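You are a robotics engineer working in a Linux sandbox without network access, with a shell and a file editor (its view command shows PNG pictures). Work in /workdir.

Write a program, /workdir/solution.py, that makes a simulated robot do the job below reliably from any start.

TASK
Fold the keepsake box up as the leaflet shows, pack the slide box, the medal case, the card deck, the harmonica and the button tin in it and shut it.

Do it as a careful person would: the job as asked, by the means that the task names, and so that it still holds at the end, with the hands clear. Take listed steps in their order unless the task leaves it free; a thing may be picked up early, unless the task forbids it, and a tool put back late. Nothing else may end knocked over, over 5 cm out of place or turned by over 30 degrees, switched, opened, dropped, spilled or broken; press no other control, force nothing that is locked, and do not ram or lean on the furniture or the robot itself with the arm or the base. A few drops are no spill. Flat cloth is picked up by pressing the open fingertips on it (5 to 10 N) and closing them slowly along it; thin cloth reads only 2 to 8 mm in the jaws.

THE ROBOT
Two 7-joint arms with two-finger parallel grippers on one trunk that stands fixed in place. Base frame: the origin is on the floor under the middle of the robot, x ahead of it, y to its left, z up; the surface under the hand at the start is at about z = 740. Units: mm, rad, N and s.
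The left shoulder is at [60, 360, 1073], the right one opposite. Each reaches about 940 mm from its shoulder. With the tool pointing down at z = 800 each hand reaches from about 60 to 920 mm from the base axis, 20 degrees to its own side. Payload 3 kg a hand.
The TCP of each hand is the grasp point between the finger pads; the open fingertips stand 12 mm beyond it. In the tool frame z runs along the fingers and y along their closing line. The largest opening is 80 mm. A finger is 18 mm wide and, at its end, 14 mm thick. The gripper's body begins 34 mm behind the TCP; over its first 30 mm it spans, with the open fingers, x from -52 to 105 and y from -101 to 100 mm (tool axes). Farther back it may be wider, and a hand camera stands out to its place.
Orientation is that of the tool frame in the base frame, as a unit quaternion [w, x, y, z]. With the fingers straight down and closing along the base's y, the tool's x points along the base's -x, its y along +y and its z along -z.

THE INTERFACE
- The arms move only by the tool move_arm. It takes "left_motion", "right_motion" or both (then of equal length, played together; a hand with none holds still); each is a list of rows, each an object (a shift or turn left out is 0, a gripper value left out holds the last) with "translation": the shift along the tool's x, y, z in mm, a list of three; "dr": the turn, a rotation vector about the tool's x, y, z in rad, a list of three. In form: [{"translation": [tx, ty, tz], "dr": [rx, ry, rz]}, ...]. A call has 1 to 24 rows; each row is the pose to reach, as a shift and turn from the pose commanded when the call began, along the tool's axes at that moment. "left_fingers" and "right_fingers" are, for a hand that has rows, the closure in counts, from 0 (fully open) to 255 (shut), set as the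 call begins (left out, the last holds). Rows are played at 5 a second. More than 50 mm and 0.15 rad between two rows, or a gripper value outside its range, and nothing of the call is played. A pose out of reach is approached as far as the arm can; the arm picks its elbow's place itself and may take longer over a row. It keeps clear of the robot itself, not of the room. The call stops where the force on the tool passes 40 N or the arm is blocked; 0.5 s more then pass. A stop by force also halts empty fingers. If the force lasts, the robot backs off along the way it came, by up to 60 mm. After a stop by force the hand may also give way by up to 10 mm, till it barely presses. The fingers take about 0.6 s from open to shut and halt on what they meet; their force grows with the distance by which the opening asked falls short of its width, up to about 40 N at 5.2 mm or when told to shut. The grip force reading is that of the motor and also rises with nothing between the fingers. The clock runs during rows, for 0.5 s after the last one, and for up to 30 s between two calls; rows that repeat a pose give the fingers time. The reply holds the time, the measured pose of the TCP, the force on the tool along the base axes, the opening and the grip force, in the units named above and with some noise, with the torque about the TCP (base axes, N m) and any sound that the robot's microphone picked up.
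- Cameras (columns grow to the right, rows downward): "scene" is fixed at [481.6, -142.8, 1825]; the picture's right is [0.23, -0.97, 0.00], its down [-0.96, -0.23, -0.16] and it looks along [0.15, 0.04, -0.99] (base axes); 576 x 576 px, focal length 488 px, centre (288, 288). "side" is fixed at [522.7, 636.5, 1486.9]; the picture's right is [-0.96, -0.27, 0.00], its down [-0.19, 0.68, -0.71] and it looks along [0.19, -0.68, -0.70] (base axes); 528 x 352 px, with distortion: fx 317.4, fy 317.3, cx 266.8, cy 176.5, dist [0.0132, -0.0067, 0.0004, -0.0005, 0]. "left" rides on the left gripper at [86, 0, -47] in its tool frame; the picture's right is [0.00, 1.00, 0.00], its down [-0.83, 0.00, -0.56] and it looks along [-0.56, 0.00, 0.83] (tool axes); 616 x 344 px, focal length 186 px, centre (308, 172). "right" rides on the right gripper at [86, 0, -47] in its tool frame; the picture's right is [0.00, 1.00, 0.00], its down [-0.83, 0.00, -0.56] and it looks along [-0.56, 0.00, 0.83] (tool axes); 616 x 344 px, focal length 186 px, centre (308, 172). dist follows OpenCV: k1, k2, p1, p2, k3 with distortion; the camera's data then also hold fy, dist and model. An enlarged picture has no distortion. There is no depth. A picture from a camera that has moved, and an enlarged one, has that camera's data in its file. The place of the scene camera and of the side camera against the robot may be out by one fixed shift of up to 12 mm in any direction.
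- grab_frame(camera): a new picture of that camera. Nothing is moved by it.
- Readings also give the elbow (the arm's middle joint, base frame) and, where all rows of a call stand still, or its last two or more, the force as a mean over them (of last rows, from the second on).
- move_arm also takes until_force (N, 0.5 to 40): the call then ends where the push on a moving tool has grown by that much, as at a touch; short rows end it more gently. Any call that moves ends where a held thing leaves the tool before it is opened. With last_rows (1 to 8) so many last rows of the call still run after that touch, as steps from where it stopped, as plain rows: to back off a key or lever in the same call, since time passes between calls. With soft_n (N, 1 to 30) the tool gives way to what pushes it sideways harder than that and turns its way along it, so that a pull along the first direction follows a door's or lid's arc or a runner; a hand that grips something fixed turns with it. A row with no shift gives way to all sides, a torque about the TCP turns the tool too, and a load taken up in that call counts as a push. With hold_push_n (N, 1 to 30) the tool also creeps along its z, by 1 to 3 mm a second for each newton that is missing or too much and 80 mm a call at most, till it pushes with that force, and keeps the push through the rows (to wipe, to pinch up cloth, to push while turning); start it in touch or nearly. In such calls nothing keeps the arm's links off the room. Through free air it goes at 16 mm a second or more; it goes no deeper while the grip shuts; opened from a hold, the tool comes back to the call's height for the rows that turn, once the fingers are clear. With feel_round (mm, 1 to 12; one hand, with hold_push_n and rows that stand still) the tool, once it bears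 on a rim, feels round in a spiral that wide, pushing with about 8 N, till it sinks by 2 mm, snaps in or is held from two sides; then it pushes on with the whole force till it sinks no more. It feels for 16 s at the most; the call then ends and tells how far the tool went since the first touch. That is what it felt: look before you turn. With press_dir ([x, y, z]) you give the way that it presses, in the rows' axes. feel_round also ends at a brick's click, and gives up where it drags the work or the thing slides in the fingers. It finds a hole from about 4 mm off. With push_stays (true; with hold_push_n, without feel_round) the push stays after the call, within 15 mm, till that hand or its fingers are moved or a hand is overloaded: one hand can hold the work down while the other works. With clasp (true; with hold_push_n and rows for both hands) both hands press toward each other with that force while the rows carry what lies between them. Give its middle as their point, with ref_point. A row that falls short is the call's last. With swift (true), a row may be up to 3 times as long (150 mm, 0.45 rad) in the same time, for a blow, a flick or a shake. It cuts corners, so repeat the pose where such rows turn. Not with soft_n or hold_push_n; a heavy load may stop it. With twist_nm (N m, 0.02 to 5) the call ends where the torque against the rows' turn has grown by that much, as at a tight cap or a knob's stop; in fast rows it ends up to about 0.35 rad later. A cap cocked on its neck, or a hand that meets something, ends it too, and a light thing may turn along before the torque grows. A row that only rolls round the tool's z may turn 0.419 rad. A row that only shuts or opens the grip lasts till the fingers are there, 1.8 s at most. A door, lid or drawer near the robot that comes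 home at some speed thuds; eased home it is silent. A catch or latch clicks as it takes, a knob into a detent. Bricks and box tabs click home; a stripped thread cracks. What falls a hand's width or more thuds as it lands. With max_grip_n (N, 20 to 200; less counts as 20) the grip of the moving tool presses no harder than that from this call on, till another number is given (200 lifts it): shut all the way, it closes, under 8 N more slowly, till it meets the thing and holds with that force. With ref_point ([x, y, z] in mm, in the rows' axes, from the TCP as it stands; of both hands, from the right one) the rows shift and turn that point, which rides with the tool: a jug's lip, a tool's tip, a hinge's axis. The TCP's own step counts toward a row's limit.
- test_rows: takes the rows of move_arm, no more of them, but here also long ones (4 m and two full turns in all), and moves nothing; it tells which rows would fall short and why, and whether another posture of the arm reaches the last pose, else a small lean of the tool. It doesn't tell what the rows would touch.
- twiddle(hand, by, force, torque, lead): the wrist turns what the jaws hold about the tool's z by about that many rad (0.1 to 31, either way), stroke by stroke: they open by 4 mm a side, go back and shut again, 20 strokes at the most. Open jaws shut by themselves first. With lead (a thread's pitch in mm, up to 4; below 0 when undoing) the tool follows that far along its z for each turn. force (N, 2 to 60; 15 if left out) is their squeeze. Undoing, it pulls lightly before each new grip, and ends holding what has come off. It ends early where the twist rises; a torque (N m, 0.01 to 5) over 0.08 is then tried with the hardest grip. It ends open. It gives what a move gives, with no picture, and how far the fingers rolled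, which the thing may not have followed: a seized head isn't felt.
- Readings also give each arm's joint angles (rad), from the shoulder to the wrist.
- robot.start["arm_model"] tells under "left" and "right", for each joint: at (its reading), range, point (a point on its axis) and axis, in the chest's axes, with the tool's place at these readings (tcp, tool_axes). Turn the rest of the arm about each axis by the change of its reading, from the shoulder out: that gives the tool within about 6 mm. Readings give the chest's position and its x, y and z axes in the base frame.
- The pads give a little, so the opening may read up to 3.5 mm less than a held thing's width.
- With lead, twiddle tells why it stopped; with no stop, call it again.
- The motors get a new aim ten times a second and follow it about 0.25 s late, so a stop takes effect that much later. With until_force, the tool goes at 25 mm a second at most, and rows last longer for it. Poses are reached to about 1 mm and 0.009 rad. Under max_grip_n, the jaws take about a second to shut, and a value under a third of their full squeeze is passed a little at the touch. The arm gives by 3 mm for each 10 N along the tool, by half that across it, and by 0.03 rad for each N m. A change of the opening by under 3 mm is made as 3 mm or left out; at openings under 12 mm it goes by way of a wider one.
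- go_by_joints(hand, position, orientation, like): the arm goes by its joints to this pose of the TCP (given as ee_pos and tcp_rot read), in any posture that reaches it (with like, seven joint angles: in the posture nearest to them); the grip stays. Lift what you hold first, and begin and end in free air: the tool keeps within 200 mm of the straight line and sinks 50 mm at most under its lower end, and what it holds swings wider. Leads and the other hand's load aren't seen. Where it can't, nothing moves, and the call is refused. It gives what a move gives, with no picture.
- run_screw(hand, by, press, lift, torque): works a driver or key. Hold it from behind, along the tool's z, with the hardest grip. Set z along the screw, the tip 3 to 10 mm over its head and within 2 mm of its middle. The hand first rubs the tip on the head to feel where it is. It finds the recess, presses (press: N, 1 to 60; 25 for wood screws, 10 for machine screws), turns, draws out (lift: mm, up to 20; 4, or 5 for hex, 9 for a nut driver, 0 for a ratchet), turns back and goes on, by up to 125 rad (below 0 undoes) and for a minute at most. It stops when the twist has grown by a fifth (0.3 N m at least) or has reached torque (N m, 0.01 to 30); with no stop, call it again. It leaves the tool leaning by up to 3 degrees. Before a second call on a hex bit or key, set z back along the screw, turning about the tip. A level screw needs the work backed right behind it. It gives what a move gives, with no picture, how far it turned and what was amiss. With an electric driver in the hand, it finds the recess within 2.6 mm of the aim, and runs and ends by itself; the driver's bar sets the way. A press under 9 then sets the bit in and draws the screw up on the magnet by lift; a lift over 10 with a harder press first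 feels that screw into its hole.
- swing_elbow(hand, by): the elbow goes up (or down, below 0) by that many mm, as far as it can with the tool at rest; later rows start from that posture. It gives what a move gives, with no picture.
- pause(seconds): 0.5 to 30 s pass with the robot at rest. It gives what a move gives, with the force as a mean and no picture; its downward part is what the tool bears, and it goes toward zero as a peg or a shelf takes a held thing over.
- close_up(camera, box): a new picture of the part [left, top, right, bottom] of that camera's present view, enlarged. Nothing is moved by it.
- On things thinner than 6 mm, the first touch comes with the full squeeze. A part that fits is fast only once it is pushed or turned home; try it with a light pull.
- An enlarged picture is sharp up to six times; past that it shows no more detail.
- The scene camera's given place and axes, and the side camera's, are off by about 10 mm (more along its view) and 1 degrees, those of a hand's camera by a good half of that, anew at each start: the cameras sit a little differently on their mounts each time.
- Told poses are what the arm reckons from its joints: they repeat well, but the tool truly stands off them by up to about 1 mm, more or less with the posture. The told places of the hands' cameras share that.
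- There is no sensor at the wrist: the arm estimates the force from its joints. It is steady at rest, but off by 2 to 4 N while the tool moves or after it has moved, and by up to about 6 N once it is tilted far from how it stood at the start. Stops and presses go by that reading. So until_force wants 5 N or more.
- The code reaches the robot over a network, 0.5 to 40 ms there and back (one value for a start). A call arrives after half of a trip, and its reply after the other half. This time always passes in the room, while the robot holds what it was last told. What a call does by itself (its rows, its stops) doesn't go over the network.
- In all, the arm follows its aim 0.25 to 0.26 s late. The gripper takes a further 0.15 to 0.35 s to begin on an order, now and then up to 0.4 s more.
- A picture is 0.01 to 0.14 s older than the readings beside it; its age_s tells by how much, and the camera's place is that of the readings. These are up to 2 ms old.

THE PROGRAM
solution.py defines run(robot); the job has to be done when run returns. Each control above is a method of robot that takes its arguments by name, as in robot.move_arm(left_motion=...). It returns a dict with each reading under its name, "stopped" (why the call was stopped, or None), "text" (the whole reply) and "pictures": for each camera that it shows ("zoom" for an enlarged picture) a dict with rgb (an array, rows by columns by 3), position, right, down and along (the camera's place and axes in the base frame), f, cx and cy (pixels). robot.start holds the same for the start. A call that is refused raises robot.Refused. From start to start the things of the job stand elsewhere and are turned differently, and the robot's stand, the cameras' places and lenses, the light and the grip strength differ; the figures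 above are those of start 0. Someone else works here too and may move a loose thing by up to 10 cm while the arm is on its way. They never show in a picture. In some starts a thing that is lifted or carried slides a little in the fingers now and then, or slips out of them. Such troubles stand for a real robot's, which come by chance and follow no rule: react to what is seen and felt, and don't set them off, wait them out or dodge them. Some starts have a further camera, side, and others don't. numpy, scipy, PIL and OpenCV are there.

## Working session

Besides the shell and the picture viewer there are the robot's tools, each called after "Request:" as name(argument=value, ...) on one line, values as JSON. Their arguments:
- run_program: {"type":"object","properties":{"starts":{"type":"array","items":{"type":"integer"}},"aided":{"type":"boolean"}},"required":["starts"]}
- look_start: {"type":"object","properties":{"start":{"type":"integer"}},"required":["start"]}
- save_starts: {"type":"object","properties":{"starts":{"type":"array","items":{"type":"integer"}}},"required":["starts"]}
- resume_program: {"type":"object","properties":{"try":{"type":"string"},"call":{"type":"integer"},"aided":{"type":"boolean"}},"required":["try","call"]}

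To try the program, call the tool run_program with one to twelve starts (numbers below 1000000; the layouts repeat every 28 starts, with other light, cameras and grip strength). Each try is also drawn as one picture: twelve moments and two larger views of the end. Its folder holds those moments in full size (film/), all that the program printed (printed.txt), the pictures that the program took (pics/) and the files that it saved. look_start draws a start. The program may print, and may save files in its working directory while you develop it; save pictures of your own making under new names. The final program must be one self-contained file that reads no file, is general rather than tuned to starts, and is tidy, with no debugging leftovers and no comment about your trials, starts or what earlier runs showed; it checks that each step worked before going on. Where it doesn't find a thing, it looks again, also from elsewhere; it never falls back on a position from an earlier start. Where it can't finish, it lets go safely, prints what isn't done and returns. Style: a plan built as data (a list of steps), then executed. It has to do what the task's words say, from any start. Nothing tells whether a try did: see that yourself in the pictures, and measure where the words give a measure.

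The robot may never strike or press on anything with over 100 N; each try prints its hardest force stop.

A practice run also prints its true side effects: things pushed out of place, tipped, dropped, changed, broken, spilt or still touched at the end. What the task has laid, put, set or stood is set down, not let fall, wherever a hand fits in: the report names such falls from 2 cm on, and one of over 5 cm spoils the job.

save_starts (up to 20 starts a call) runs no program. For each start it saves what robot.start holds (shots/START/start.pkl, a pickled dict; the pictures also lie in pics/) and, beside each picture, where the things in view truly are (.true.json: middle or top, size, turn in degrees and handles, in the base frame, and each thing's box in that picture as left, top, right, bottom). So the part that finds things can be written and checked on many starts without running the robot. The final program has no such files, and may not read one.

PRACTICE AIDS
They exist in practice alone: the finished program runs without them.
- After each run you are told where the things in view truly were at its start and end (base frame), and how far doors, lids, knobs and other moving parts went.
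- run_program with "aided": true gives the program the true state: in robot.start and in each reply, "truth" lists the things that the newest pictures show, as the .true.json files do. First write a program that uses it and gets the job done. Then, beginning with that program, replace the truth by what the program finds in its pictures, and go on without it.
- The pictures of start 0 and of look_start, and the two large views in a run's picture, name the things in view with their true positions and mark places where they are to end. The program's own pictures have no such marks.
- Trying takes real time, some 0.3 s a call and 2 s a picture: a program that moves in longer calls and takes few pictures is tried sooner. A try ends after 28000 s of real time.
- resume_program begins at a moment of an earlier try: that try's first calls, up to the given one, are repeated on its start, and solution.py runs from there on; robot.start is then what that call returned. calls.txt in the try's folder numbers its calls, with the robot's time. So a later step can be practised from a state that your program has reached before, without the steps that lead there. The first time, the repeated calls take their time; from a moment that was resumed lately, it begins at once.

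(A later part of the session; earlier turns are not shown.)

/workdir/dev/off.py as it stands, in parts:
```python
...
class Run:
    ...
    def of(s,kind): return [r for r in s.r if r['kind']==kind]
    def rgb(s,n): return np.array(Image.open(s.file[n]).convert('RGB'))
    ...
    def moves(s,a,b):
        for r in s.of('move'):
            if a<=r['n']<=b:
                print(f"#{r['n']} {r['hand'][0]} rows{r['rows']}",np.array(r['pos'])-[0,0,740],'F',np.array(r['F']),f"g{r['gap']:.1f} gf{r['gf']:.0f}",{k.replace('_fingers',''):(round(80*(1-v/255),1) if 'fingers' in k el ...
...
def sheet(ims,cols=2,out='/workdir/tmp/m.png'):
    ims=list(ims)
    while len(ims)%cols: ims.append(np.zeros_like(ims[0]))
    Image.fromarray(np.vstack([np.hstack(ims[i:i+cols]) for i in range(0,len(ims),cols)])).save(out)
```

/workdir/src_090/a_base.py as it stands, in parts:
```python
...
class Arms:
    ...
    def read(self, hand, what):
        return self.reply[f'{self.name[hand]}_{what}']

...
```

```bash
cd /workdir && awk -F'[# ]' '$2>=560 && $2<=800' runs/090_start9/log.txt | cut -c1-250; cd dev; python3 -c "
from off import *
Run('090_start9').moves(590,665)
"
```

```text
#565 739s  < hold_down T 596 -34 0 NS=90 nbe=87 FS=88 fbe=87
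#571 744s   measure ok [0.8, 0.44, 0.8, 0.45, 0.84, 0.44] 0.8s at 596 -33 -0.0 err -0.3 0.6 -0.0 | FW=-7/nan WT=68/nan IW=0/58 NS=90/nan nfe=85/84 nbe=88/87 FS=88/nan ffe=85/83 fbe=87/87
#585 772s   measure ok [0.92, 0.54] 0.2s at 596 -32 -0.1 err -0.4 0.9 -0.1 | FW=47/47 WT=35/7 IW=0/31 NS=90/nan nfe=85/nan nbe=88/87 FS=88/nan ffe=84/nan fbe=87/87
#585 772s STEP 13 roll the inner wall into its slots (real 1050)
#596 789s  > seat_tabs
#614 824s  < seat_tabs False T 597 -38 0 FW=52 WT=34 IW=75 NS=89 nfe=87 FS=89 ffe=87
#620 831s   measure ok [0.9, 0.61] 0.2s at 597 -39 0.0 err -0.3 -0.8 0.0 | FW=52/52 WT=70/34 IW=35/75 NS=90/nan nfe=84/87 nbe=88/87 FS=90/nan ffe=84/87 fbe=87/86
#620 831s  > hold_down left 220
#624 836s   measure ok [0.91] 0.0s at 596 -38 0.0 err -0.6 0.0 0.0 | FW=52/nan WT=70/nan IW=35/nan NS=89/89 nfe=84/nan nbe=88/87 FS=90/89 ffe=84/nan fbe=87/86
#630 841s  < hold_down T 597 -38 0 NS=89 nbe=87 FS=89 fbe=86
#641 856s  > seat_tabs
#658 893s  < seat_tabs False T 597 -43 0 FW=52 WT=34 IW=75 NS=89 nfe=87 FS=89 ffe=87
#664 898s   measure ok [0.93] 0.1s at 597 -44 0.3 err -0.0 -0.9 0.3 | FW=52/52 WT=70/34 IW=35/75 NS=91/nan nfe=84/87 nbe=88/87 FS=91/nan ffe=84/87 fbe=87/86
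#664 898s  > hold_down left 220
#668 902s   measure ok [0.91] 0.0s at 596 -43 0.3 err -0.6 -0.1 0.3 | FW=52/nan WT=70/nan IW=35/nan NS=90/89 nfe=84/nan nbe=88/87 FS=90/89 ffe=84/nan fbe=86/86
#674 907s  < hold_down T 597 -43 0 NS=89 nbe=87 FS=89 fbe=86
#685 924s  > seat_tabs
#703 961s  < seat_tabs False T 597 -50 0 FW=52 WT=34 IW=75 NS=90 nfe=87 FS=90 ffe=87
#709 965s   measure ok [0.93] 0.1s at 597 -50 0.4 err 0.3 -0.2 0.4 | FW=52/52 WT=70/34 IW=36/75 NS=91/nan nfe=84/87 nbe=88/86 FS=92/nan ffe=84/87 fbe=86/86
#709 965s  > hold_down left 220
#713 970s   measure ok [0.91] 0.0s at 596 -50 0.4 err -0.9 0.4 0.4 | FW=52/nan WT=70/nan IW=36/nan NS=90/90 nfe=84/nan nbe=88/86 FS=91/90 ffe=84/nan fbe=86/86
#719 975s  < hold_down T 597 -50 0 NS=90 nbe=86 FS=90 fbe=86
#730 992s  > seat_tabs
#747 1029s  < seat_tabs False T 597 -56 0 FW=52 WT=34 IW=75 NS=90 nfe=87 FS=90 ffe=87
#753 1033s   measure ok [0.95] 0.1s at 597 -57 0.2 err 0.1 -0.7 0.2 | FW=52/52 WT=70/34 IW=36/75 NS=91/nan nfe=84/87 nbe=88/86 FS=92/nan ffe=84/87 fbe=86/86
#753 1033s  > hold_down left 220
#757 1038s   measure ok [0.91] 0.0s at 596 -56 0.2 err -0.5 -0.3 0.2 | FW=52/nan WT=70/nan IW=36/nan NS=90/90 nfe=84/nan nbe=88/86 FS=91/90 ffe=84/nan fbe=86/86
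#763 1043s  < hold_down T 597 -56 0 NS=90 nbe=86 FS=90 fbe=86
#774 1059s  > seat_tabs
#791 1096s  < seat_tabs False T 597 -64 0 FW=52 WT=34 IW=75 NS=90 nfe=88 FS=90 ffe=88
#791 1096s GAVE UP the tabs of the front wall do not catch
#791 1096s  > let_go
#797 1105s  < let_go T 597 -64 0 FW=52 WT=34 IW=75 NS=90 nfe=88
#590 r rows3 [ 595.6 -142.9   57.6] F [-0.1 -2.8  1.3] g44.7 gf0 {'right': 44.9} T 596 -33 0 FW=90 WT=17 IW=70 nfe=90 ffe=90 
#591 r rows3 [ 595.3 -129.9   60.4] F [ 1.  -1.7  0.3] g44.7 gf0 {'right': 44.9} T 596 -33 0 FW=90 WT=16 IW=68 nfe=90 ffe=90 
#592 r rows3 [ 595.9 -126.3   54.2] F [-0.9  0.5  0.3] g44.7 gf0 {'right': 46.1} T 596 -33 0 FW=90 WT=19 IW=82 nfe=90 ffe=90 
#593 r rows3 [ 596.1 -125.2   49.9] F [ 1.1 -1.6  5.2] g40.9 gf1 {'right': 42.4} T 596 -33 0 FW=90 WT=21 IW=93 nfe=90 ffe=90 
#594 r rows3 [ 596.5 -125.5   44.2] F [-1.4 -0.7  3.1] g36.5 gf3 {'right': 37.6} T 596 -32 0 FW=89 WT=21 IW=108 nfe=90 ffe=90 
#595 r rows3 [ 596.6 -125.9   38. ] F [ 0.7 -1.5  5.1] g30.7 gf4 {'right': 32.9} T 596 -32 0 FW=89 WT=20 IW=123 nfe=90 ffe=90 
#596 l rows3 [591.5 182.4 114.4] F [ 1.7 -0.6 -2.3] g0.0 gf31 {} T 596 -32 0 FW=89 WT=19 IW=122 NS=88 nfe=90 FS=87 ffe=90 
#597 r rows5 [ 596.1 -124.2   29.3] F [ 1.3 -1.2  1.9] g33.9 gf2 {'right': 35.1} T 596 -32 0 FW=90 WT=19 IW=130 NS=88 nfe=90 FS=87 ffe=90 
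#598 r rows8 [ 596.2 -135.1   25.2] F [ 2.  -0.7 -0.6] g24.4 gf20 {'max_grip_n': 24, 'right': 0.0} T 597 -38 0 FW=90 WT=33 IW=129 NS=88 nfe=90 FS=88 ffe=90 
#599 r rows18 [ 596.  -135.    27.1] F [2.1 0.5 1.5] g11.6 gf26 {} T 596 -32 0 tilt1 FW=90 WT=59 IW=120 NS=89 nfe=90 FS=88 ffe=90 
#600 r rows18 [ 596.4 -135.3   27. ] F [1.6 0.1 0.1] g11.3 gf27 {} T 597 -33 0 tilt1 FW=90 WT=60 IW=119 BW=1 NS=89 nfe=90 FS=88 ffe=90 
#601 r rows18 [ 596.6 -134.9   27.8] F [ 0.8 -0.2  1.7] g11.3 gf27 {} T 597 -32 0 tilt1 FW=90 WT=61 IW=119 BW=1 NS=89 nfe=90 FS=88 ffe=90 
#602 r rows18 [ 596.4 -135.    27.5] F [1.4 0.9 1.2] g11.3 gf27 {} T 596 -32 0 tilt1 FW=90 WT=61 IW=119 BW=1 NS=89 nfe=90 FS=88 ffe=90 
#603 r rows4 [ 596.1 -135.    25.7] F [ 1.   0.3 -1.6] g31.0 gf1 {'max_grip_n': 200, 'right': 32.0} T 596 -40 0 FW=89 WT=46 IW=111 NS=89 nfe=90 FS=88 ffe=90 
#604 r rows3 [ 596.  -135.1   25.6] F [ 0.6  0.8 -1.1] g31.3 gf2 {} T 596 -42 0 FW=88 WT=44 IW=108 NS=89 nfe=90 FS=88 ffe=89 
#605 r rows1 [ 595.7 -135.5   24.2] F [1.5 0.2 3.8] g31.0 gf1 {} T 596 -42 0 FW=88 WT=44 IW=108 NS=89 nfe=90 FS=88 ffe=89 
#606 r rows1 [ 595.8 -135.5   24.1] F [-0.2 -0.3  8.8] g31.0 gf2 {} T 596 -42 0 FW=88 WT=44 IW=107 NS=89 nfe=90 FS=89 ffe=89 
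#607 r rows1 [ 596.  -135.5   23.9] F [ 0.1  0.2 14.1] g31.3 gf2 {} T 596 -42 0 FW=88 WT=46 IW=106 NS=89 nfe=90 FS=89 ffe=89 
#608 r rows1 [ 596.  -135.4   23.7] F [-0.6  0.2 20.4] g31.3 gf2 {} T 596 -42 0 FW=88 WT=49 IW=103 NS=89 nfe=89 FS=89 ffe=89 
#609 r rows1 [ 596.2 -135.4   23.6] F [-1.7 -0.1 22.9] g31.6 gf3 {} T 596 -42 0 FW=88 WT=50 IW=102 NS=89 nfe=89 FS=89 ffe=89 
#610 r rows1 [ 596.3 -135.5   23.5] F [ 0.6  0.9 23.9] g31.6 gf3 {} T 596 -42 0 FW=88 WT=51 IW=101 NS=89 nfe=89 FS=89 ffe=89 
#612 r rows4 [ 596.5 -135.4   25.4] F [-0.2  0.1 -1.4] g31.6 gf4 {} T 596 -42 0 FW=88 WT=50 IW=102 NS=89 nfe=89 FS=89 ffe=89 
#613 r rows4 [ 596.  -135.8   25.9] F [ 0.1  0.3 -0.7] g80.0 gf0 {'right': 80.0} T 597 -43 0 FW=57 WT=34 IW=80 NS=89 nfe=87 FS=89 ffe=87 
#614 r rows2 [ 595.8 -135.6   95.9] F [ 1.1  0.5 -1.1] g80.0 gf0 {} T 597 -38 0 FW=52 WT=34 IW=75 NS=89 nfe=87 FS=89 ffe=87 
#615 r rows4 [ 595.3 -270.5  111.2] F [-0.1 -0.8 -1.5] g56.0 gf0 {'right': 55.8} T 597 -38 0 FW=52 WT=34 IW=75 nfe=87 nbe=87 fbe=86 
#618 r rows3 [ 594.7 -173.7  141.4] F [-0.4  0.5 -0.5] g56.0 gf0 {'right': 55.8} T 597 -38 0 FW=52 WT=34 IW=75 nfe=87 nbe=87 ffe=87 fbe=86 
#621 r rows0 [ 350.2 -410.6  229.8] F [ 0.8  0.9 -0.3] g56.0 gf0 {'joints': 1} T 597 -38 0 NS=89 nbe=87 FS=89 fbe=86 
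#622 l rows1 [597.9 175.6 128.7] F [ 1.5  0.3 -2.7] g0.0 gf31 {'left': 0.0} T 597 -38 0 NS=89 nbe=87 FS=89 fbe=86 
#625 l rows4 [596.1 176.1  19.6] F [-0.2 -1.3 -2.9] g0.0 gf31 {} T 597 -38 0 NS=89 nbe=87 FS=89 fbe=86 
#626 l rows1 [595.9 177.4  16.9] F [ 0.   1.6 -0.4] g0.0 gf31 {} T 597 -38 0 NS=89 nbe=87 FS=89 fbe=86 
#627 l rows1 [595.8 177.4  16.7] F [1.1 0.1 5.8] g0.0 gf31 {} T 597 -38 0 NS=89 nbe=87 FS=89 fbe=86 
#628 l rows1 [595.8 177.4  16.6] F [-1.6  0.6 13. ] g0.0 gf30 {} T 597 -38 0 NS=89 nbe=87 FS=89 fbe=86 
#629 l rows1 [595.8 177.4  16.5] F [-0.7 -0.7 18.2] g0.0 gf31 {} T 597 -38 0 NS=89 nbe=87 FS=89 fbe=86 
#630 l rows1 [595.8 177.4  16.5] F [-2.  -0.4 21.1] g0.0 gf31 {} T 597 -38 0 NS=89 nbe=87 FS=89 fbe=86 
#631 r rows10 [ 596.2 -234.9   76.5] F [-1.7  0.4 -0.1] g44.9 gf0 {'right': 44.9} T 597 -38 0 FW=52 WT=34 IW=75 nfe=87 ffe=87 
#632 r rows5 [ 595.8 -212.7   65.6] F [-0.4 -0.3  0.2] g44.9 gf0 {'right': 44.9} T 597 -38 0 FW=52 WT=34 IW=75 nfe=87 ffe=87 
#633 r rows6 [ 595.6 -184.2   54.1] F [ 2.4 -0.9 -1.3] g44.9 gf0 {'right': 44.9} T 597 -38 0 FW=52 WT=34 IW=75 nfe=87 ffe=87 
#634 r rows4 [ 596.2 -161.6   52.4] F [-0.6 -1.  -1.3] g44.9 gf0 {'right': 44.9} T 597 -38 0 FW=61 WT=36 IW=80 nfe=87 ffe=87 
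#635 r rows3 [ 595.9 -147.7   56.9] F [ 0.  -2.2 -1.7] g45.2 gf1 {'right': 44.9} T 597 -38 0 FW=69 WT=34 IW=75 nfe=88 ffe=88 
#636 r rows3 [ 596.1 -136.4   59.9] F [-1.4 -3.6 -1.4] g45.2 gf1 {'right': 44.9} T 597 -38 0 FW=88 WT=34 IW=75 nfe=90 ffe=90 
#637 r rows3 [ 596.5 -132.5   53.7] F [ 0.3 -2.2  0.2] g45.2 gf1 {'right': 46.1} T 597 -38 0 FW=89 WT=34 IW=75 nfe=90 ffe=90 
#638 r rows3 [ 596.1 -130.5   48.5] F [ 2.4 -1.4  0.9] g42.6 gf1 {'right': 42.4} T 597 -38 0 FW=90 WT=35 IW=80 nfe=90 ffe=90 
#639 r rows3 [ 596.1 -131.    42.9] F [ 1.1 -0.6  0.5] g37.7 gf1 {'right': 37.6} T 597 -38 0 FW=87 WT=40 IW=91 nfe=89 ffe=89 
#640 r rows3 [ 595.7 -131.3   37.2] F [ 1.3 -1.3 -0.3] g33.1 gf2 {'right': 32.9} T 597 -38 0 FW=87 WT=43 IW=100 nfe=89 ffe=89 
#641 l rows3 [592.  178.8 114.8] F [ 0.  -0.5 -2.3] g0.0 gf31 {} T 597 -37 0 FW=86 WT=43 IW=101 NS=89 nfe=89 FS=89 ffe=89 
#642 r rows5 [ 595.9 -130.    27.9] F [ 0.6 -0.3  0.6] g33.6 gf2 {'right': 35.1} T 597 -36 0 FW=88 WT=44 IW=110 NS=89 nfe=90 FS=89 ffe=90 
#643 r rows8 [ 595.6 -141.    25.5] F [-0.3 -0.4  0.8] g11.9 gf24 {'max_grip_n': 24, 'right': 0.0} T 596 -38 0 FW=90 WT=59 IW=121 NS=89 nfe=90 FS=89 ffe=90 
#644 r rows18 [ 596.4 -140.8   25.7] F [-1.5 -1.3  2.1] g11.6 gf26 {} T 597 -38 0 tilt1 FW=90 WT=61 IW=119 NS=89 nfe=90 FS=89 ffe=90 
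#645 r rows18 [ 595.9 -140.7   26.6] F [-0.6 -0.7 -0.2] g11.6 gf26 {} T 597 -38 0 tilt1 FW=90 WT=61 IW=119 BW=1 NS=89 nfe=90 FS=89 ffe=90 
#646 r rows18 [ 596.6 -140.6   26.8] F [ 1.2 -0.7  1.7] g11.6 gf26 {} T 597 -38 0 tilt1 FW=90 WT=61 IW=119 BW=1 NS=89 nfe=90 FS=89 ffe=90 
#647 r rows18 [ 596.3 -141.1   26.6] F [-0.3  2.4  0.4] g11.6 gf26 {} T 597 -38 0 tilt1 FW=90 WT=61 IW=119 BW=1 NS=89 nfe=90 FS=89 ffe=90 
#648 r rows4 [ 596.2 -140.8   24.8] F [ 0.3  1.5 -1. ] g31.9 gf1 {'max_grip_n': 200, 'right': 32.0} T 597 -46 0 FW=88 WT=47 IW=109 NS=89 nfe=90 FS=89 ffe=90 
#649 r rows3 [ 596.2 -141.3   24.4] F [ 0.9  0.3 -2.7] g32.2 gf2 {} T 597 -48 0 FW=87 WT=44 IW=106 NS=89 nfe=89 FS=89 ffe=89 
#650 r rows1 [ 596.3 -141.4   24.1] F [1.8 0.5 1.4] g32.2 gf2 {} T 597 -48 0 FW=87 WT=44 IW=106 NS=89 nfe=89 FS=89 ffe=89 
#651 r rows1 [ 596.4 -141.3   24. ] F [ 0.5 -2.1  8.1] g32.2 gf2 {} T 597 -48 0 FW=87 WT=45 IW=106 NS=89 nfe=89 FS=89 ffe=89 
#652 r rows1 [ 596.5 -141.3   23.8] F [ 0.3 -2.1 14.6] g32.2 gf3 {} T 597 -48 0 FW=87 WT=46 IW=104 NS=89 nfe=89 FS=89 ffe=89 
#653 r rows1 [ 596.5 -141.3   23.7] F [-0.3  0.  18.7] g32.2 gf3 {} T 597 -48 0 FW=87 WT=47 IW=104 NS=89 nfe=89 FS=89 ffe=89 
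#654 r rows1 [ 596.6 -141.3   23.6] F [ 1.2  0.7 22.2] g32.2 gf3 {} T 597 -48 0 FW=87 WT=48 IW=103 NS=89 nfe=89 FS=89 ffe=89 
#656 r rows4 [ 596.  -141.3   25.5] F [ 0.4  1.  -2.2] g32.5 gf3 {} T 596 -48 0 FW=87 WT=49 IW=102 NS=89 nfe=89 FS=89 ffe=89 
#657 r rows4 [ 596.  -141.2   25.5] F [ 0.5  0.8 -1.3] g80.0 gf0 {'right': 80.0} T 597 -49 0 FW=58 WT=34 IW=80 NS=89 nfe=87 FS=89 ffe=87 
#658 r rows2 [ 595.6 -140.8   94.7] F [ 2.   0.8 -1.8] g80.0 gf0 {} T 597 -43 0 FW=52 WT=34 IW=75 NS=89 nfe=87 FS=89 ffe=87 
#659 r rows4 [ 596.9 -277.7  112.4] F [ 1.7  1.9 -0.2] g56.0 gf0 {'right': 55.8} T 597 -43 0 FW=52 WT=34 IW=75 nfe=87 nbe=87 fbe=86 
#662 r rows3 [ 595.9 -177.4  141. ] F [-0.4 -2.3 -0.7] g56.0 gf0 {'right': 55.8} T 597 -43 0 FW=52 WT=34 IW=75 nfe=87 nbe=87 ffe=87 fbe=86 
#665 r rows0 [ 349.8 -409.8  230.2] F [ 2.2  1.  -1.8] g56.0 gf0 {'joints': 1} T 597 -43 0 NS=89 nbe=87 FS=89 fbe=86 
```

```bash
cd /workdir/dev && cat > front.py <<'E'
from off import *
import re
def ang(t):
    g=lambda k:(re.search(r'\b'+k+r'=(-?\d+)',t) or [0,'.'])[1]
    return f"{g('WT')}+{g('IW')}"
for d in sorted(sum((glob.glob(f'/workdir/runs/{a}_start*') for a in sys.argv[1:]),[])):
    rs=[]
    with open(d+'/rec.pkl','rb') as f:
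        while True:
            try: rs.append(pickle.load(f))
            except EOFError: break
    L=open(d+'/log.txt').read().splitlines()
    num=lambda l:int(l[1:].split()[0])
    try:
        a=num([l for l in L if 'STEP' in l and 'crease the inner' in l][0]); b=num([l for l in L if 'STEP' in l and 'raise the front wall' in l][0])
    except IndexError: continue
    print(os.path.basename(d),'crease:',[ (l.split()[3],ang(l)) for l in L if a<num(l)<=b and ('< climb' in l or '< sweep' in l)])
    for l in [l for l in L if '> seat_tabs' in l][:1]:
        n=num(l)
        print('     ',' '.join(ang(r['truth'])+(f"(g{r['gap']:.0f},{r['gf']:.0f})" if r['n']>n+1 and r['n']<n+4 else '') for r in rs if r['kind']=='move' and n-10<r['n']<n+13), [x.split()[4] for x in L if '< seat_tabs' in x])
E
python3 front.py 085 087 088 090
```

```text
085_start0 crease: [('climb', '11+-1'), ('climb', '20+.'), ('climb', '60+4'), ('sweep', '60+1')]
      53+. 85+4 89+4 80+4 76+4 86+6 96+9 98+22 98+38 98+39 98+52 73+96(g20,18) 81+99(g12,25) 81+98 81+98 81+98 81+98 82+98 83+96 90+90 90+90 90+90 ['True']
085_start10 crease: [('climb', '12+-1'), ('climb', '22+.'), ('climb', '56+4'), ('sweep', '66+1')]
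      87+4 91+4 86+4 74+3 85+5 96+7 98+18 97+37 98+39 98+40 98+52 89+71(g27,19) 80+100(g12,24) 80+99 80+99 80+99 80+99 80+99 87+93 90+89 90+89 91+89 ['True']
085_start12 crease: [('climb', '12+-1'), ('climb', '14+.'), ('climb', '25+.'), ('sweep', '59+1')]
      55+. 86+4 90+5 80+4 73+4 85+6 94+9 98+17 97+35 98+37 98+50 96+64(g26,20) 80+85(g22,27) 80+101 80+99 80+99 80+99 80+99 80+99 83+96 90+90 90+89 ['True']
085_start3 crease: [('climb', '12+-1'), ('climb', '22+.'), ('climb', '62+4'), ('sweep', '61+1')]
      80+10 76+10 70+10 82+11 93+13 98+22 98+36 98+39 98+40 98+40 98+53 96+64(g27,18) 85+78(g24,20) 72+100 80+100 80+99 80+99 80+99 80+99 80+99 86+93 90+89 ['True']
087_start1 crease: [('climb', '7+-1'), ('climb', '17+.'), ('climb', '28+.'), ('sweep', '67+2')]
      88+4 90+4 84+4 78+4 87+5 97+8 98+20 97+37 98+40 98+52 98+53 92+68(g27,20) 80+100(g12,24) 80+99 80+99 80+99 81+98 81+98 88+91 90+89 90+89 90+89 ['True']
087_start2 crease: [('climb', '4+-1'), ('climb', '14+-1'), ('climb', '24+.'), ('sweep', '58+1')]
      53+. 85+4 89+4 80+4 76+4 87+6 96+8 98+20 98+38 98+38 98+52 94+65(g27,21) 76+91(g21,23) 80+100 80+99 80+99 80+99 80+99 80+99 83+96 90+89 90+89 ['True']
087_start4 crease: [('climb', '12+-1'), ('climb', '22+.'), ('climb', '61+4'), ('sweep', '65+1')]
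      90+4 80+4 73+4 84+6 93+10 98+17 98+23 98+40 98+40 98+41 98+51 90+70(g26,20) 69+104(g16,20) 80+100 80+98 80+98 80+98 81+98 81+98 85+94 90+89 90+89 ['True']
087_start6 crease: [('climb', '12+-1'), ('climb', '22+.'), ('climb', '62+4'), ('sweep', '65+1')]
      53+. 86+4 89+4 82+4 73+4 85+5 95+8 98+20 99+35 98+37 98+51 96+62(g28,20) 85+78(g24,28) 80+101 80+99 80+99 80+99 80+99 80+99 85+94 90+89 90+89 ['True']
087_start7 crease: [('climb', '.+.'), ('climb', '2+-1'), ('climb', '10+4'), ('climb', '19+11'), ('sweep', '50+12')]
      46+8 78+15 82+15 70+14 66+13 78+16 88+18 97+23 98+37 98+38 98+52 86+75(g26,20) 80+100(g12,26) 80+99 80+99 80+99 80+99 80+99 84+95 90+89 90+89 90+89 ['True']
087_start8 crease: [('climb', '8+-1'), ('climb', '19+.'), ('climb', '30+.'), ('sweep', '61+1')]
      86+4 91+4 82+4 74+4 85+5 95+9 98+19 98+48 98+42 98+42 98+52 96+62(g28,20) 79+87(g22,28) 80+100 80+99 80+99 80+99 80+99 80+99 82+97 90+89 90+89 ['True']
088_start0 crease: [('climb', '13+-1'), ('climb', '24+.'), ('sweep', '58+1')]
      53+. 85+4 89+4 81+4 76+4 87+6 97+8 98+22 98+40 98+41 97+56 83+83(g24,21) 81+85(g24,21) 80+87 78+90 77+92 77+81 77+75 78+75 79+74 79+74 82+71 ['False', 'True']
088_start10 crease: [('climb', '12+-1'), ('climb', '22+.'), ('climb', '55+4'), ('sweep', '64+1')]
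      52+. 86+4 89+4 82+4 74+4 88+5 96+8 98+19 98+38 98+38 97+53 94+64(g28,20) 73+107(g12,23) 80+101 80+99 80+99 80+99 81+98 81+98 82+97 90+89 90+89 ['True']
088_start11 crease: [('climb', '22+.'), ('climb', '65+3'), ('sweep', '62+1')]
      53+. 86+4 90+4 82+4 77+4 88+6 96+9 98+22 98+39 98+40 97+57 94+67(g27,20) 75+93(g20,21) 80+100 80+99 80+99 80+99 81+98 81+98 82+97 90+89 90+89 ['True']
088_start12 crease: [('climb', '12+-1'), ('climb', '23+.'), ('climb', '62+4'), ('sweep', '65+1')]
      50+. 84+4 90+4 82+4 79+3 90+6 94+13 90+33 97+41 97+40 98+53 94+66(g26,21) 78+88(g21,30) 81+99 81+98 81+98 81+98 81+98 81+98 83+96 90+90 90+89 ['True']
088_start13 crease: [('climb', '3+-1'), ('climb', '14+-1'), ('climb', '24+.'), ('sweep', '62+1')]
      54+. 85+4 89+4 82+4 76+4 87+5 96+9 98+20 98+38 98+39 98+51 88+72(g26,21) 78+102(g12,26) 80+100 80+99 80+99 80+99 81+98 81+98 85+94 90+89 90+89 ['True']
088_start28 crease: [('climb', '25+.'), ('sweep', '60+1')]
      55+. 86+4 90+4 81+4 74+4 86+5 96+8 98+21 98+38 98+39 98+50 89+72(g26,22) 80+100(g12,26) 80+99 80+99 80+99 80+99 80+99 84+95 90+89 90+89 90+89 ['True']
088_start36 crease: [('climb', '10+5'), ('climb', '19+10'), ('sweep', '55+12')]
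      46+8 79+14 83+14 74+14 69+14 80+15 91+18 97+26 97+41 97+43 96+56 70+110(g13,21) 80+101(g12,22) 80+99 80+99 80+99 80+99 80+99 84+95 88+91 90+89 90+89 ['True']
088_start5 crease: [('climb', '12+-1'), ('climb', '21+.'), ('climb', '61+4'), ('sweep', '65+1')]
      52+. 85+4 89+4 80+4 76+4 88+5 97+8 98+20 98+37 98+38 98+52 71+100(g18,22) 81+100(g12,27) 81+98 81+98 81+98 81+98 81+98 83+96 90+89 90+89 90+89 ['True']
088_start7 crease: [('climb', '.+.'), ('climb', '1+.'), ('climb', '23+.'), ('climb', '61+4'), ('sweep', '57+1')]
      51+. 84+5 88+5 77+4 75+4 86+6 96+9 98+21 98+38 98+39 98+51 91+68(g27,20) 72+108(g12,20) 80+100 80+99 80+99 80+99 80+99 80+99 85+94 90+89 90+89 ['True']
088_start9 crease: [('climb', '14+16'), ('sweep', '42+23')]
      68+24 73+24 60+20 58+20 70+25 79+29 92+30 98+40 98+40 98+40 98+54 91+68(g26,23) 80+101(g12,27) 80+100 80+100 80+100 80+99 80+99 81+98 89+90 90+89 90+89 ['True']
090_start0 crease: [('climb', '21+.'), ('climb', '61+4'), ('sweep', '59+1')]
      85+4 89+4 81+4 76+4 86+6 97+8 98+20 97+36 98+39 98+40 98+52 80+85(g23,19) 81+100(g12,27) 81+98 81+98 81+98 82+98 82+98 82+97 90+90 90+89 90+89 ['True']
090_start1 crease: [('climb', '12+-1'), ('climb', '22+.'), ('climb', '62+4'), ('sweep', '65+1')]
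      86+4 89+4 82+4 75+4 86+5 95+8 98+22 97+36 98+41 98+40 98+52 70+110(g12,24) 80+101(g12,24) 80+99 80+99 80+99 80+99 80+99 85+94 90+89 90+89 90+89 ['True']
090_start2 crease: [('climb', '12+-1'), ('climb', '23+.'), ('climb', '61+3'), ('sweep', '60+1')]
      85+4 90+4 81+4 77+4 87+6 96+10 98+21 98+38 98+40 98+40 98+51 94+66(g27,20) 71+109(g12,21) 80+100 80+99 80+99 80+99 80+99 80+99 84+95 89+90 90+89 ['True']
090_start3 crease: [('climb', '12+-1'), ('climb', '22+.'), ('climb', '62+4'), ('sweep', '62+1')]
      86+4 91+4 85+4 75+4 86+5 95+9 98+17 99+23 98+39 98+40 98+52 94+65(g28,19) 82+81(g24,22) 71+109 80+100 80+99 80+99 80+99 80+99 80+99 88+91 90+89 ['True']
090_start4 crease: [('climb', '10+6'), ('climb', '17+14'), ('sweep', '51+18')]
      45+10 75+19 79+19 68+17 64+17 76+19 86+22 96+25 98+38 98+39 98+51 81+83(g24,17) 80+100(g12,27) 81+98 81+98 81+98 81+98 81+98 84+95 90+89 90+89 ['True']
090_start40 crease: [('climb', '12+-1'), ('climb', '22+.'), ('climb', '57+4'), ('sweep', '65+1')]
      87+4 92+4 84+4 77+4 88+5 96+9 98+18 99+22 98+40 98+41 98+52 96+63(g28,18) 80+84(g23,22) 80+100 80+99 80+99 80+99 80+99 82+97 90+90 90+89 90+89 ['True']
090_start6 crease: [('climb', '12+-1'), ('climb', '22+.'), ('climb', '58+3'), ('sweep', '63+1')]
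      53+. 85+4 91+4 83+4 76+4 88+6 97+9 98+21 98+38 97+43 97+55 88+72(g26,20) 72+108(g12,23) 80+100 80+99 80+99 80+99 80+99 80+99 85+94 90+90 90+89 ['True']
090_start7 crease: [('climb', '5+2'), ('climb', '48+15'), ('sweep', '52+11')]
      46+8 79+14 84+14 74+14 68+13 79+15 90+17 97+23 97+38 97+39 97+55 80+84(g24,20) 80+100(g12,27) 80+99 80+99 80+99 80+99 80+99 82+97 90+90 90+89 90+89 ['True']
090_start8 crease: [('climb', '17+.'), ('climb', '58+4'), ('sweep', '61+1')]
      50+. 86+4 91+4 80+4 77+4 89+6 97+11 98+23 98+40 98+41 98+53 92+69(g26,19) 78+102(g12,23) 82+98 82+97 82+97 82+97 83+96 83+96 84+96 90+89 91+89 ['True']
090_start9 crease: [('climb', '5+10'), ('climb', '7+26'), ('sweep', '10+58')]
      10+47 18+80 19+86 17+70 16+68 19+82 21+93 21+108 20+123 19+122 19+130 33+129(g24,20) 59+120(g12,26) 60+119 61+119 61+119 46+111 44+108 44+108 44+107 46+106 49+103 ['False', 'False', 'False', 'False', 'False']
```

```bash
cd /workdir && awk -F'[# ]' '$2>=955 && $2<=1000' runs/090_start4/log.txt | cut -c1-250; cd dev; python3 -c "
from off import *
R=Run('090_start4'); R.moves(965,990)
for r in R.of('view'):
    if r['n']>960: print(r['n'], r['things']['harmonica'], r['gap'])
ns=[n for n in R.vr if n>968 and n<1000]
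sheet([cv2.resize(R.rgb(n),None,fx=1.0,fy=1.0) for n in ns],2)
print(ns)
"
```

```text
#960 1310s   measure ok [0.86, 0.86, 0.86] 0.2s at 600 -32 -1.0 err -0.3 -0.1 -0.0 | FW=89/89 WT=91/90 IW=90/89 FL=64/nan NS=90/90 nfe=85/nan nbe=87/86 NW=95/nan FS=91/90 ffe=85/90 fbe=84/84 FWg=99/nan
#961 1311s  > lower left medal case
#964 1317s  < lower True T 600 -32 -1 FW=89 WT=90 IW=89 NS=90 nbe=86 FS=90 ffe=90 fbe=84
#966 1318s   sight medal case ok [643.3   9.3  88.5] err [-0.7  2.3 -0.5] [0.74]
#966 1318s STEP 18 pack the harmonica (real 1743)
#971 1326s   sight harmonica ok [ 591.2 -394.    73.5] err [-0.8 -1.  -0.5] [0.95]
#971 1326s  > take right harmonica
#974 1332s  < take True T 600 -32 -1 FW=89 WT=90 IW=89 FL=66 NS=90 nfe=90 NW=95 FS=90 ffe=90
#982 1340s   measure ok [0.81, 0.81, 0.81] 0.3s at 601 -32 -1.0 err 1.0 0.2 -0.0 | FW=90/89 WT=91/90 IW=90/89 FL=64/nan NS=90/90 nfe=85/90 nbe=87/86 NW=95/nan FS=91/90 ffe=85/nan fbe=84/84 FWg=99/nan
#983 1342s  > lower right harmonica
#986 1348s  < lower True T 600 -32 -1 FW=89 WT=90 IW=89 NS=90 nfe=90 nbe=81 FS=90 fbe=84
#988 1350s   sight harmonica FAILED [567.2  37.8  -1. ] err [30.2 -0.2 -0. ] [-0.15]
#988 1350s  > seek harmonica
#991 1352s   sight harmonica FAILED [567.2  37.8  -1. ] err [30.2 -0.2 -0. ] [-0.05]
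#994 1355s   sight harmonica ok [539.2  71.1 -49.5] err [  2.2  33.1 -48.5] [0.43]
#994 1355s  < seek T 600 -32 -1 FW=89 WT=90 IW=89 FL=66 NS=90 nfe=90 NW=95 ffe=90
#998 1362s   sight harmonica FAILED [539.2  71.1 -49.5] err [  2.2  33.1 -48.5] [0.23]
#998 1362s  > seek harmonica
#967 l rows1 [643.1   9.3 130.4] F [ 0.7 -1.1 -0.8] g51.7 gf0 {} T 600 -32 -1 FW=89 WT=90 IW=89 NS=90 nbe=86 FS=90 ffe=90 fbe=84 
#968 l rows0 [349.8 410.2 230.2] F [ 1.5 -2.9 -0.9] g51.7 gf0 {'joints': 1} T 600 -32 -1 FW=89 WT=90 IW=89 FL=66 nfe=90 nbe=86 NW=95 FWg=98 
#969 r rows10 [ 592.4 -388.6  110.9] F [-0.7  1.   0.2] g44.9 gf0 {'right': 44.9} T 600 -32 -1 FW=89 WT=90 IW=89 FL=66 NS=90 nfe=90 NW=95 FS=90 ffe=90 
#972 r rows3 [ 591.1 -394.6   42.6] F [-2.2 -0.2 -0.6] g44.9 gf0 {} T 600 -32 -1 FW=89 WT=90 IW=89 FL=66 NS=90 nfe=90 NW=95 FS=90 ffe=90 
#973 r rows5 [ 591.1 -394.6   20.2] F [ 0.4 -0.1  0.3] g44.9 gf0 {'until_force': 9} T 600 -32 -1 FW=89 WT=90 IW=89 FL=66 NS=90 nfe=90 NW=95 FS=90 ffe=90 
#974 r rows6 [ 591.1 -394.6   20.3] F [ 0.6 -0.1  0.3] g26.5 gf18 {'max_grip_n': 20, 'right': 0.0} T 600 -32 -1 FW=89 WT=90 IW=89 FL=66 NS=90 nfe=90 NW=95 FS=90 ffe=90 
#975 r rows2 [ 591.2 -395.    35.2] F [-0.4 -0.8 -0.8] g26.5 gf18 {} T 600 -32 -1 FW=89 WT=90 IW=89 FL=66 NS=90 nfe=90 NW=95 FS=90 ffe=90 
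#976 r rows2 [ 591.9 -394.6   78.7] F [-1.3 -0.9 -0.7] g26.5 gf18 {} T 600 -32 -1 FW=89 WT=90 IW=89 FL=66 NS=90 nfe=90 NW=95 FS=90 ffe=90 
#977 r rows10 [599.7 -32.4  81.3] F [-0.3  0.3 -1.4] g26.5 gf18 {} T 600 -32 -1 FW=89 WT=90 IW=89 NS=90 nfe=90 nbe=86 FS=90 ffe=90 fbe=84 
#980 r rows2 [566.5  37.5  84.4] F [ 0.5  0.9 -0.4] g26.5 gf17 {} T 600 -32 -1 FW=89 WT=90 IW=89 NS=90 nfe=90 nbe=86 FS=90 fbe=84 
#983 r rows1 [567.4  38.4  85. ] F [ 0.3  0.6 -0.8] g26.5 gf18 {} T 600 -32 -1 FW=89 WT=90 IW=89 NS=90 nfe=90 nbe=86 FS=90 fbe=84 
#984 r rows13 [567.1  38.   23. ] F [-0.6  0.7  1.7] g26.5 gf18 {'until_force': 7} T 600 -32 -1 FW=89 WT=90 IW=89 NS=90 nfe=90 nbe=86 FS=90 fbe=84 
#985 r rows4 [567.1  38.   23.1] F [-1.1  0.8  1.4] g33.3 gf0 {'max_grip_n': 200, 'right': 33.9} T 600 -32 -1 FW=89 WT=90 IW=89 NS=90 nfe=90 nbe=81 FS=90 fbe=84 
#986 r rows5 [566.9  37.8 124.4] F [ 0.5 -0.7 -0.2] g33.3 gf0 {} T 600 -32 -1 FW=89 WT=90 IW=89 NS=90 nfe=90 nbe=81 FS=90 fbe=84 
#989 r rows3 [507.   37.8 200.1] F [ 0.9 -1.1 -0.6] g0.0 gf19 {'right': 0.0} T 600 -32 -1 FW=89 WT=90 IW=89 NS=90 nfe=90 nbe=81 NW=95 fbe=84 
966 [ 592. -393. -106.] 51.7
971 [ 592. -393. -106.] 44.9
979 [548. -29. 175.] 26.5
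982 [515.  42. 174.] 26.5
988 [537.  38. 179.] 33.3
991 [537.  38. 179.] 0.0
994 [537.  38. 179.] 0.0
998 [537.  38. 179.] 44.5
1001 [537.  38. 179.] 0.0
1004 [537.  38. 179.] 0.0
1007 [537.  38. 179.] 0.0
1010 [537.  38. 179.] 0.0
1013 [537.  38. 179.] 0.0
[971, 979, 982, 988, 991, 994, 998]
```

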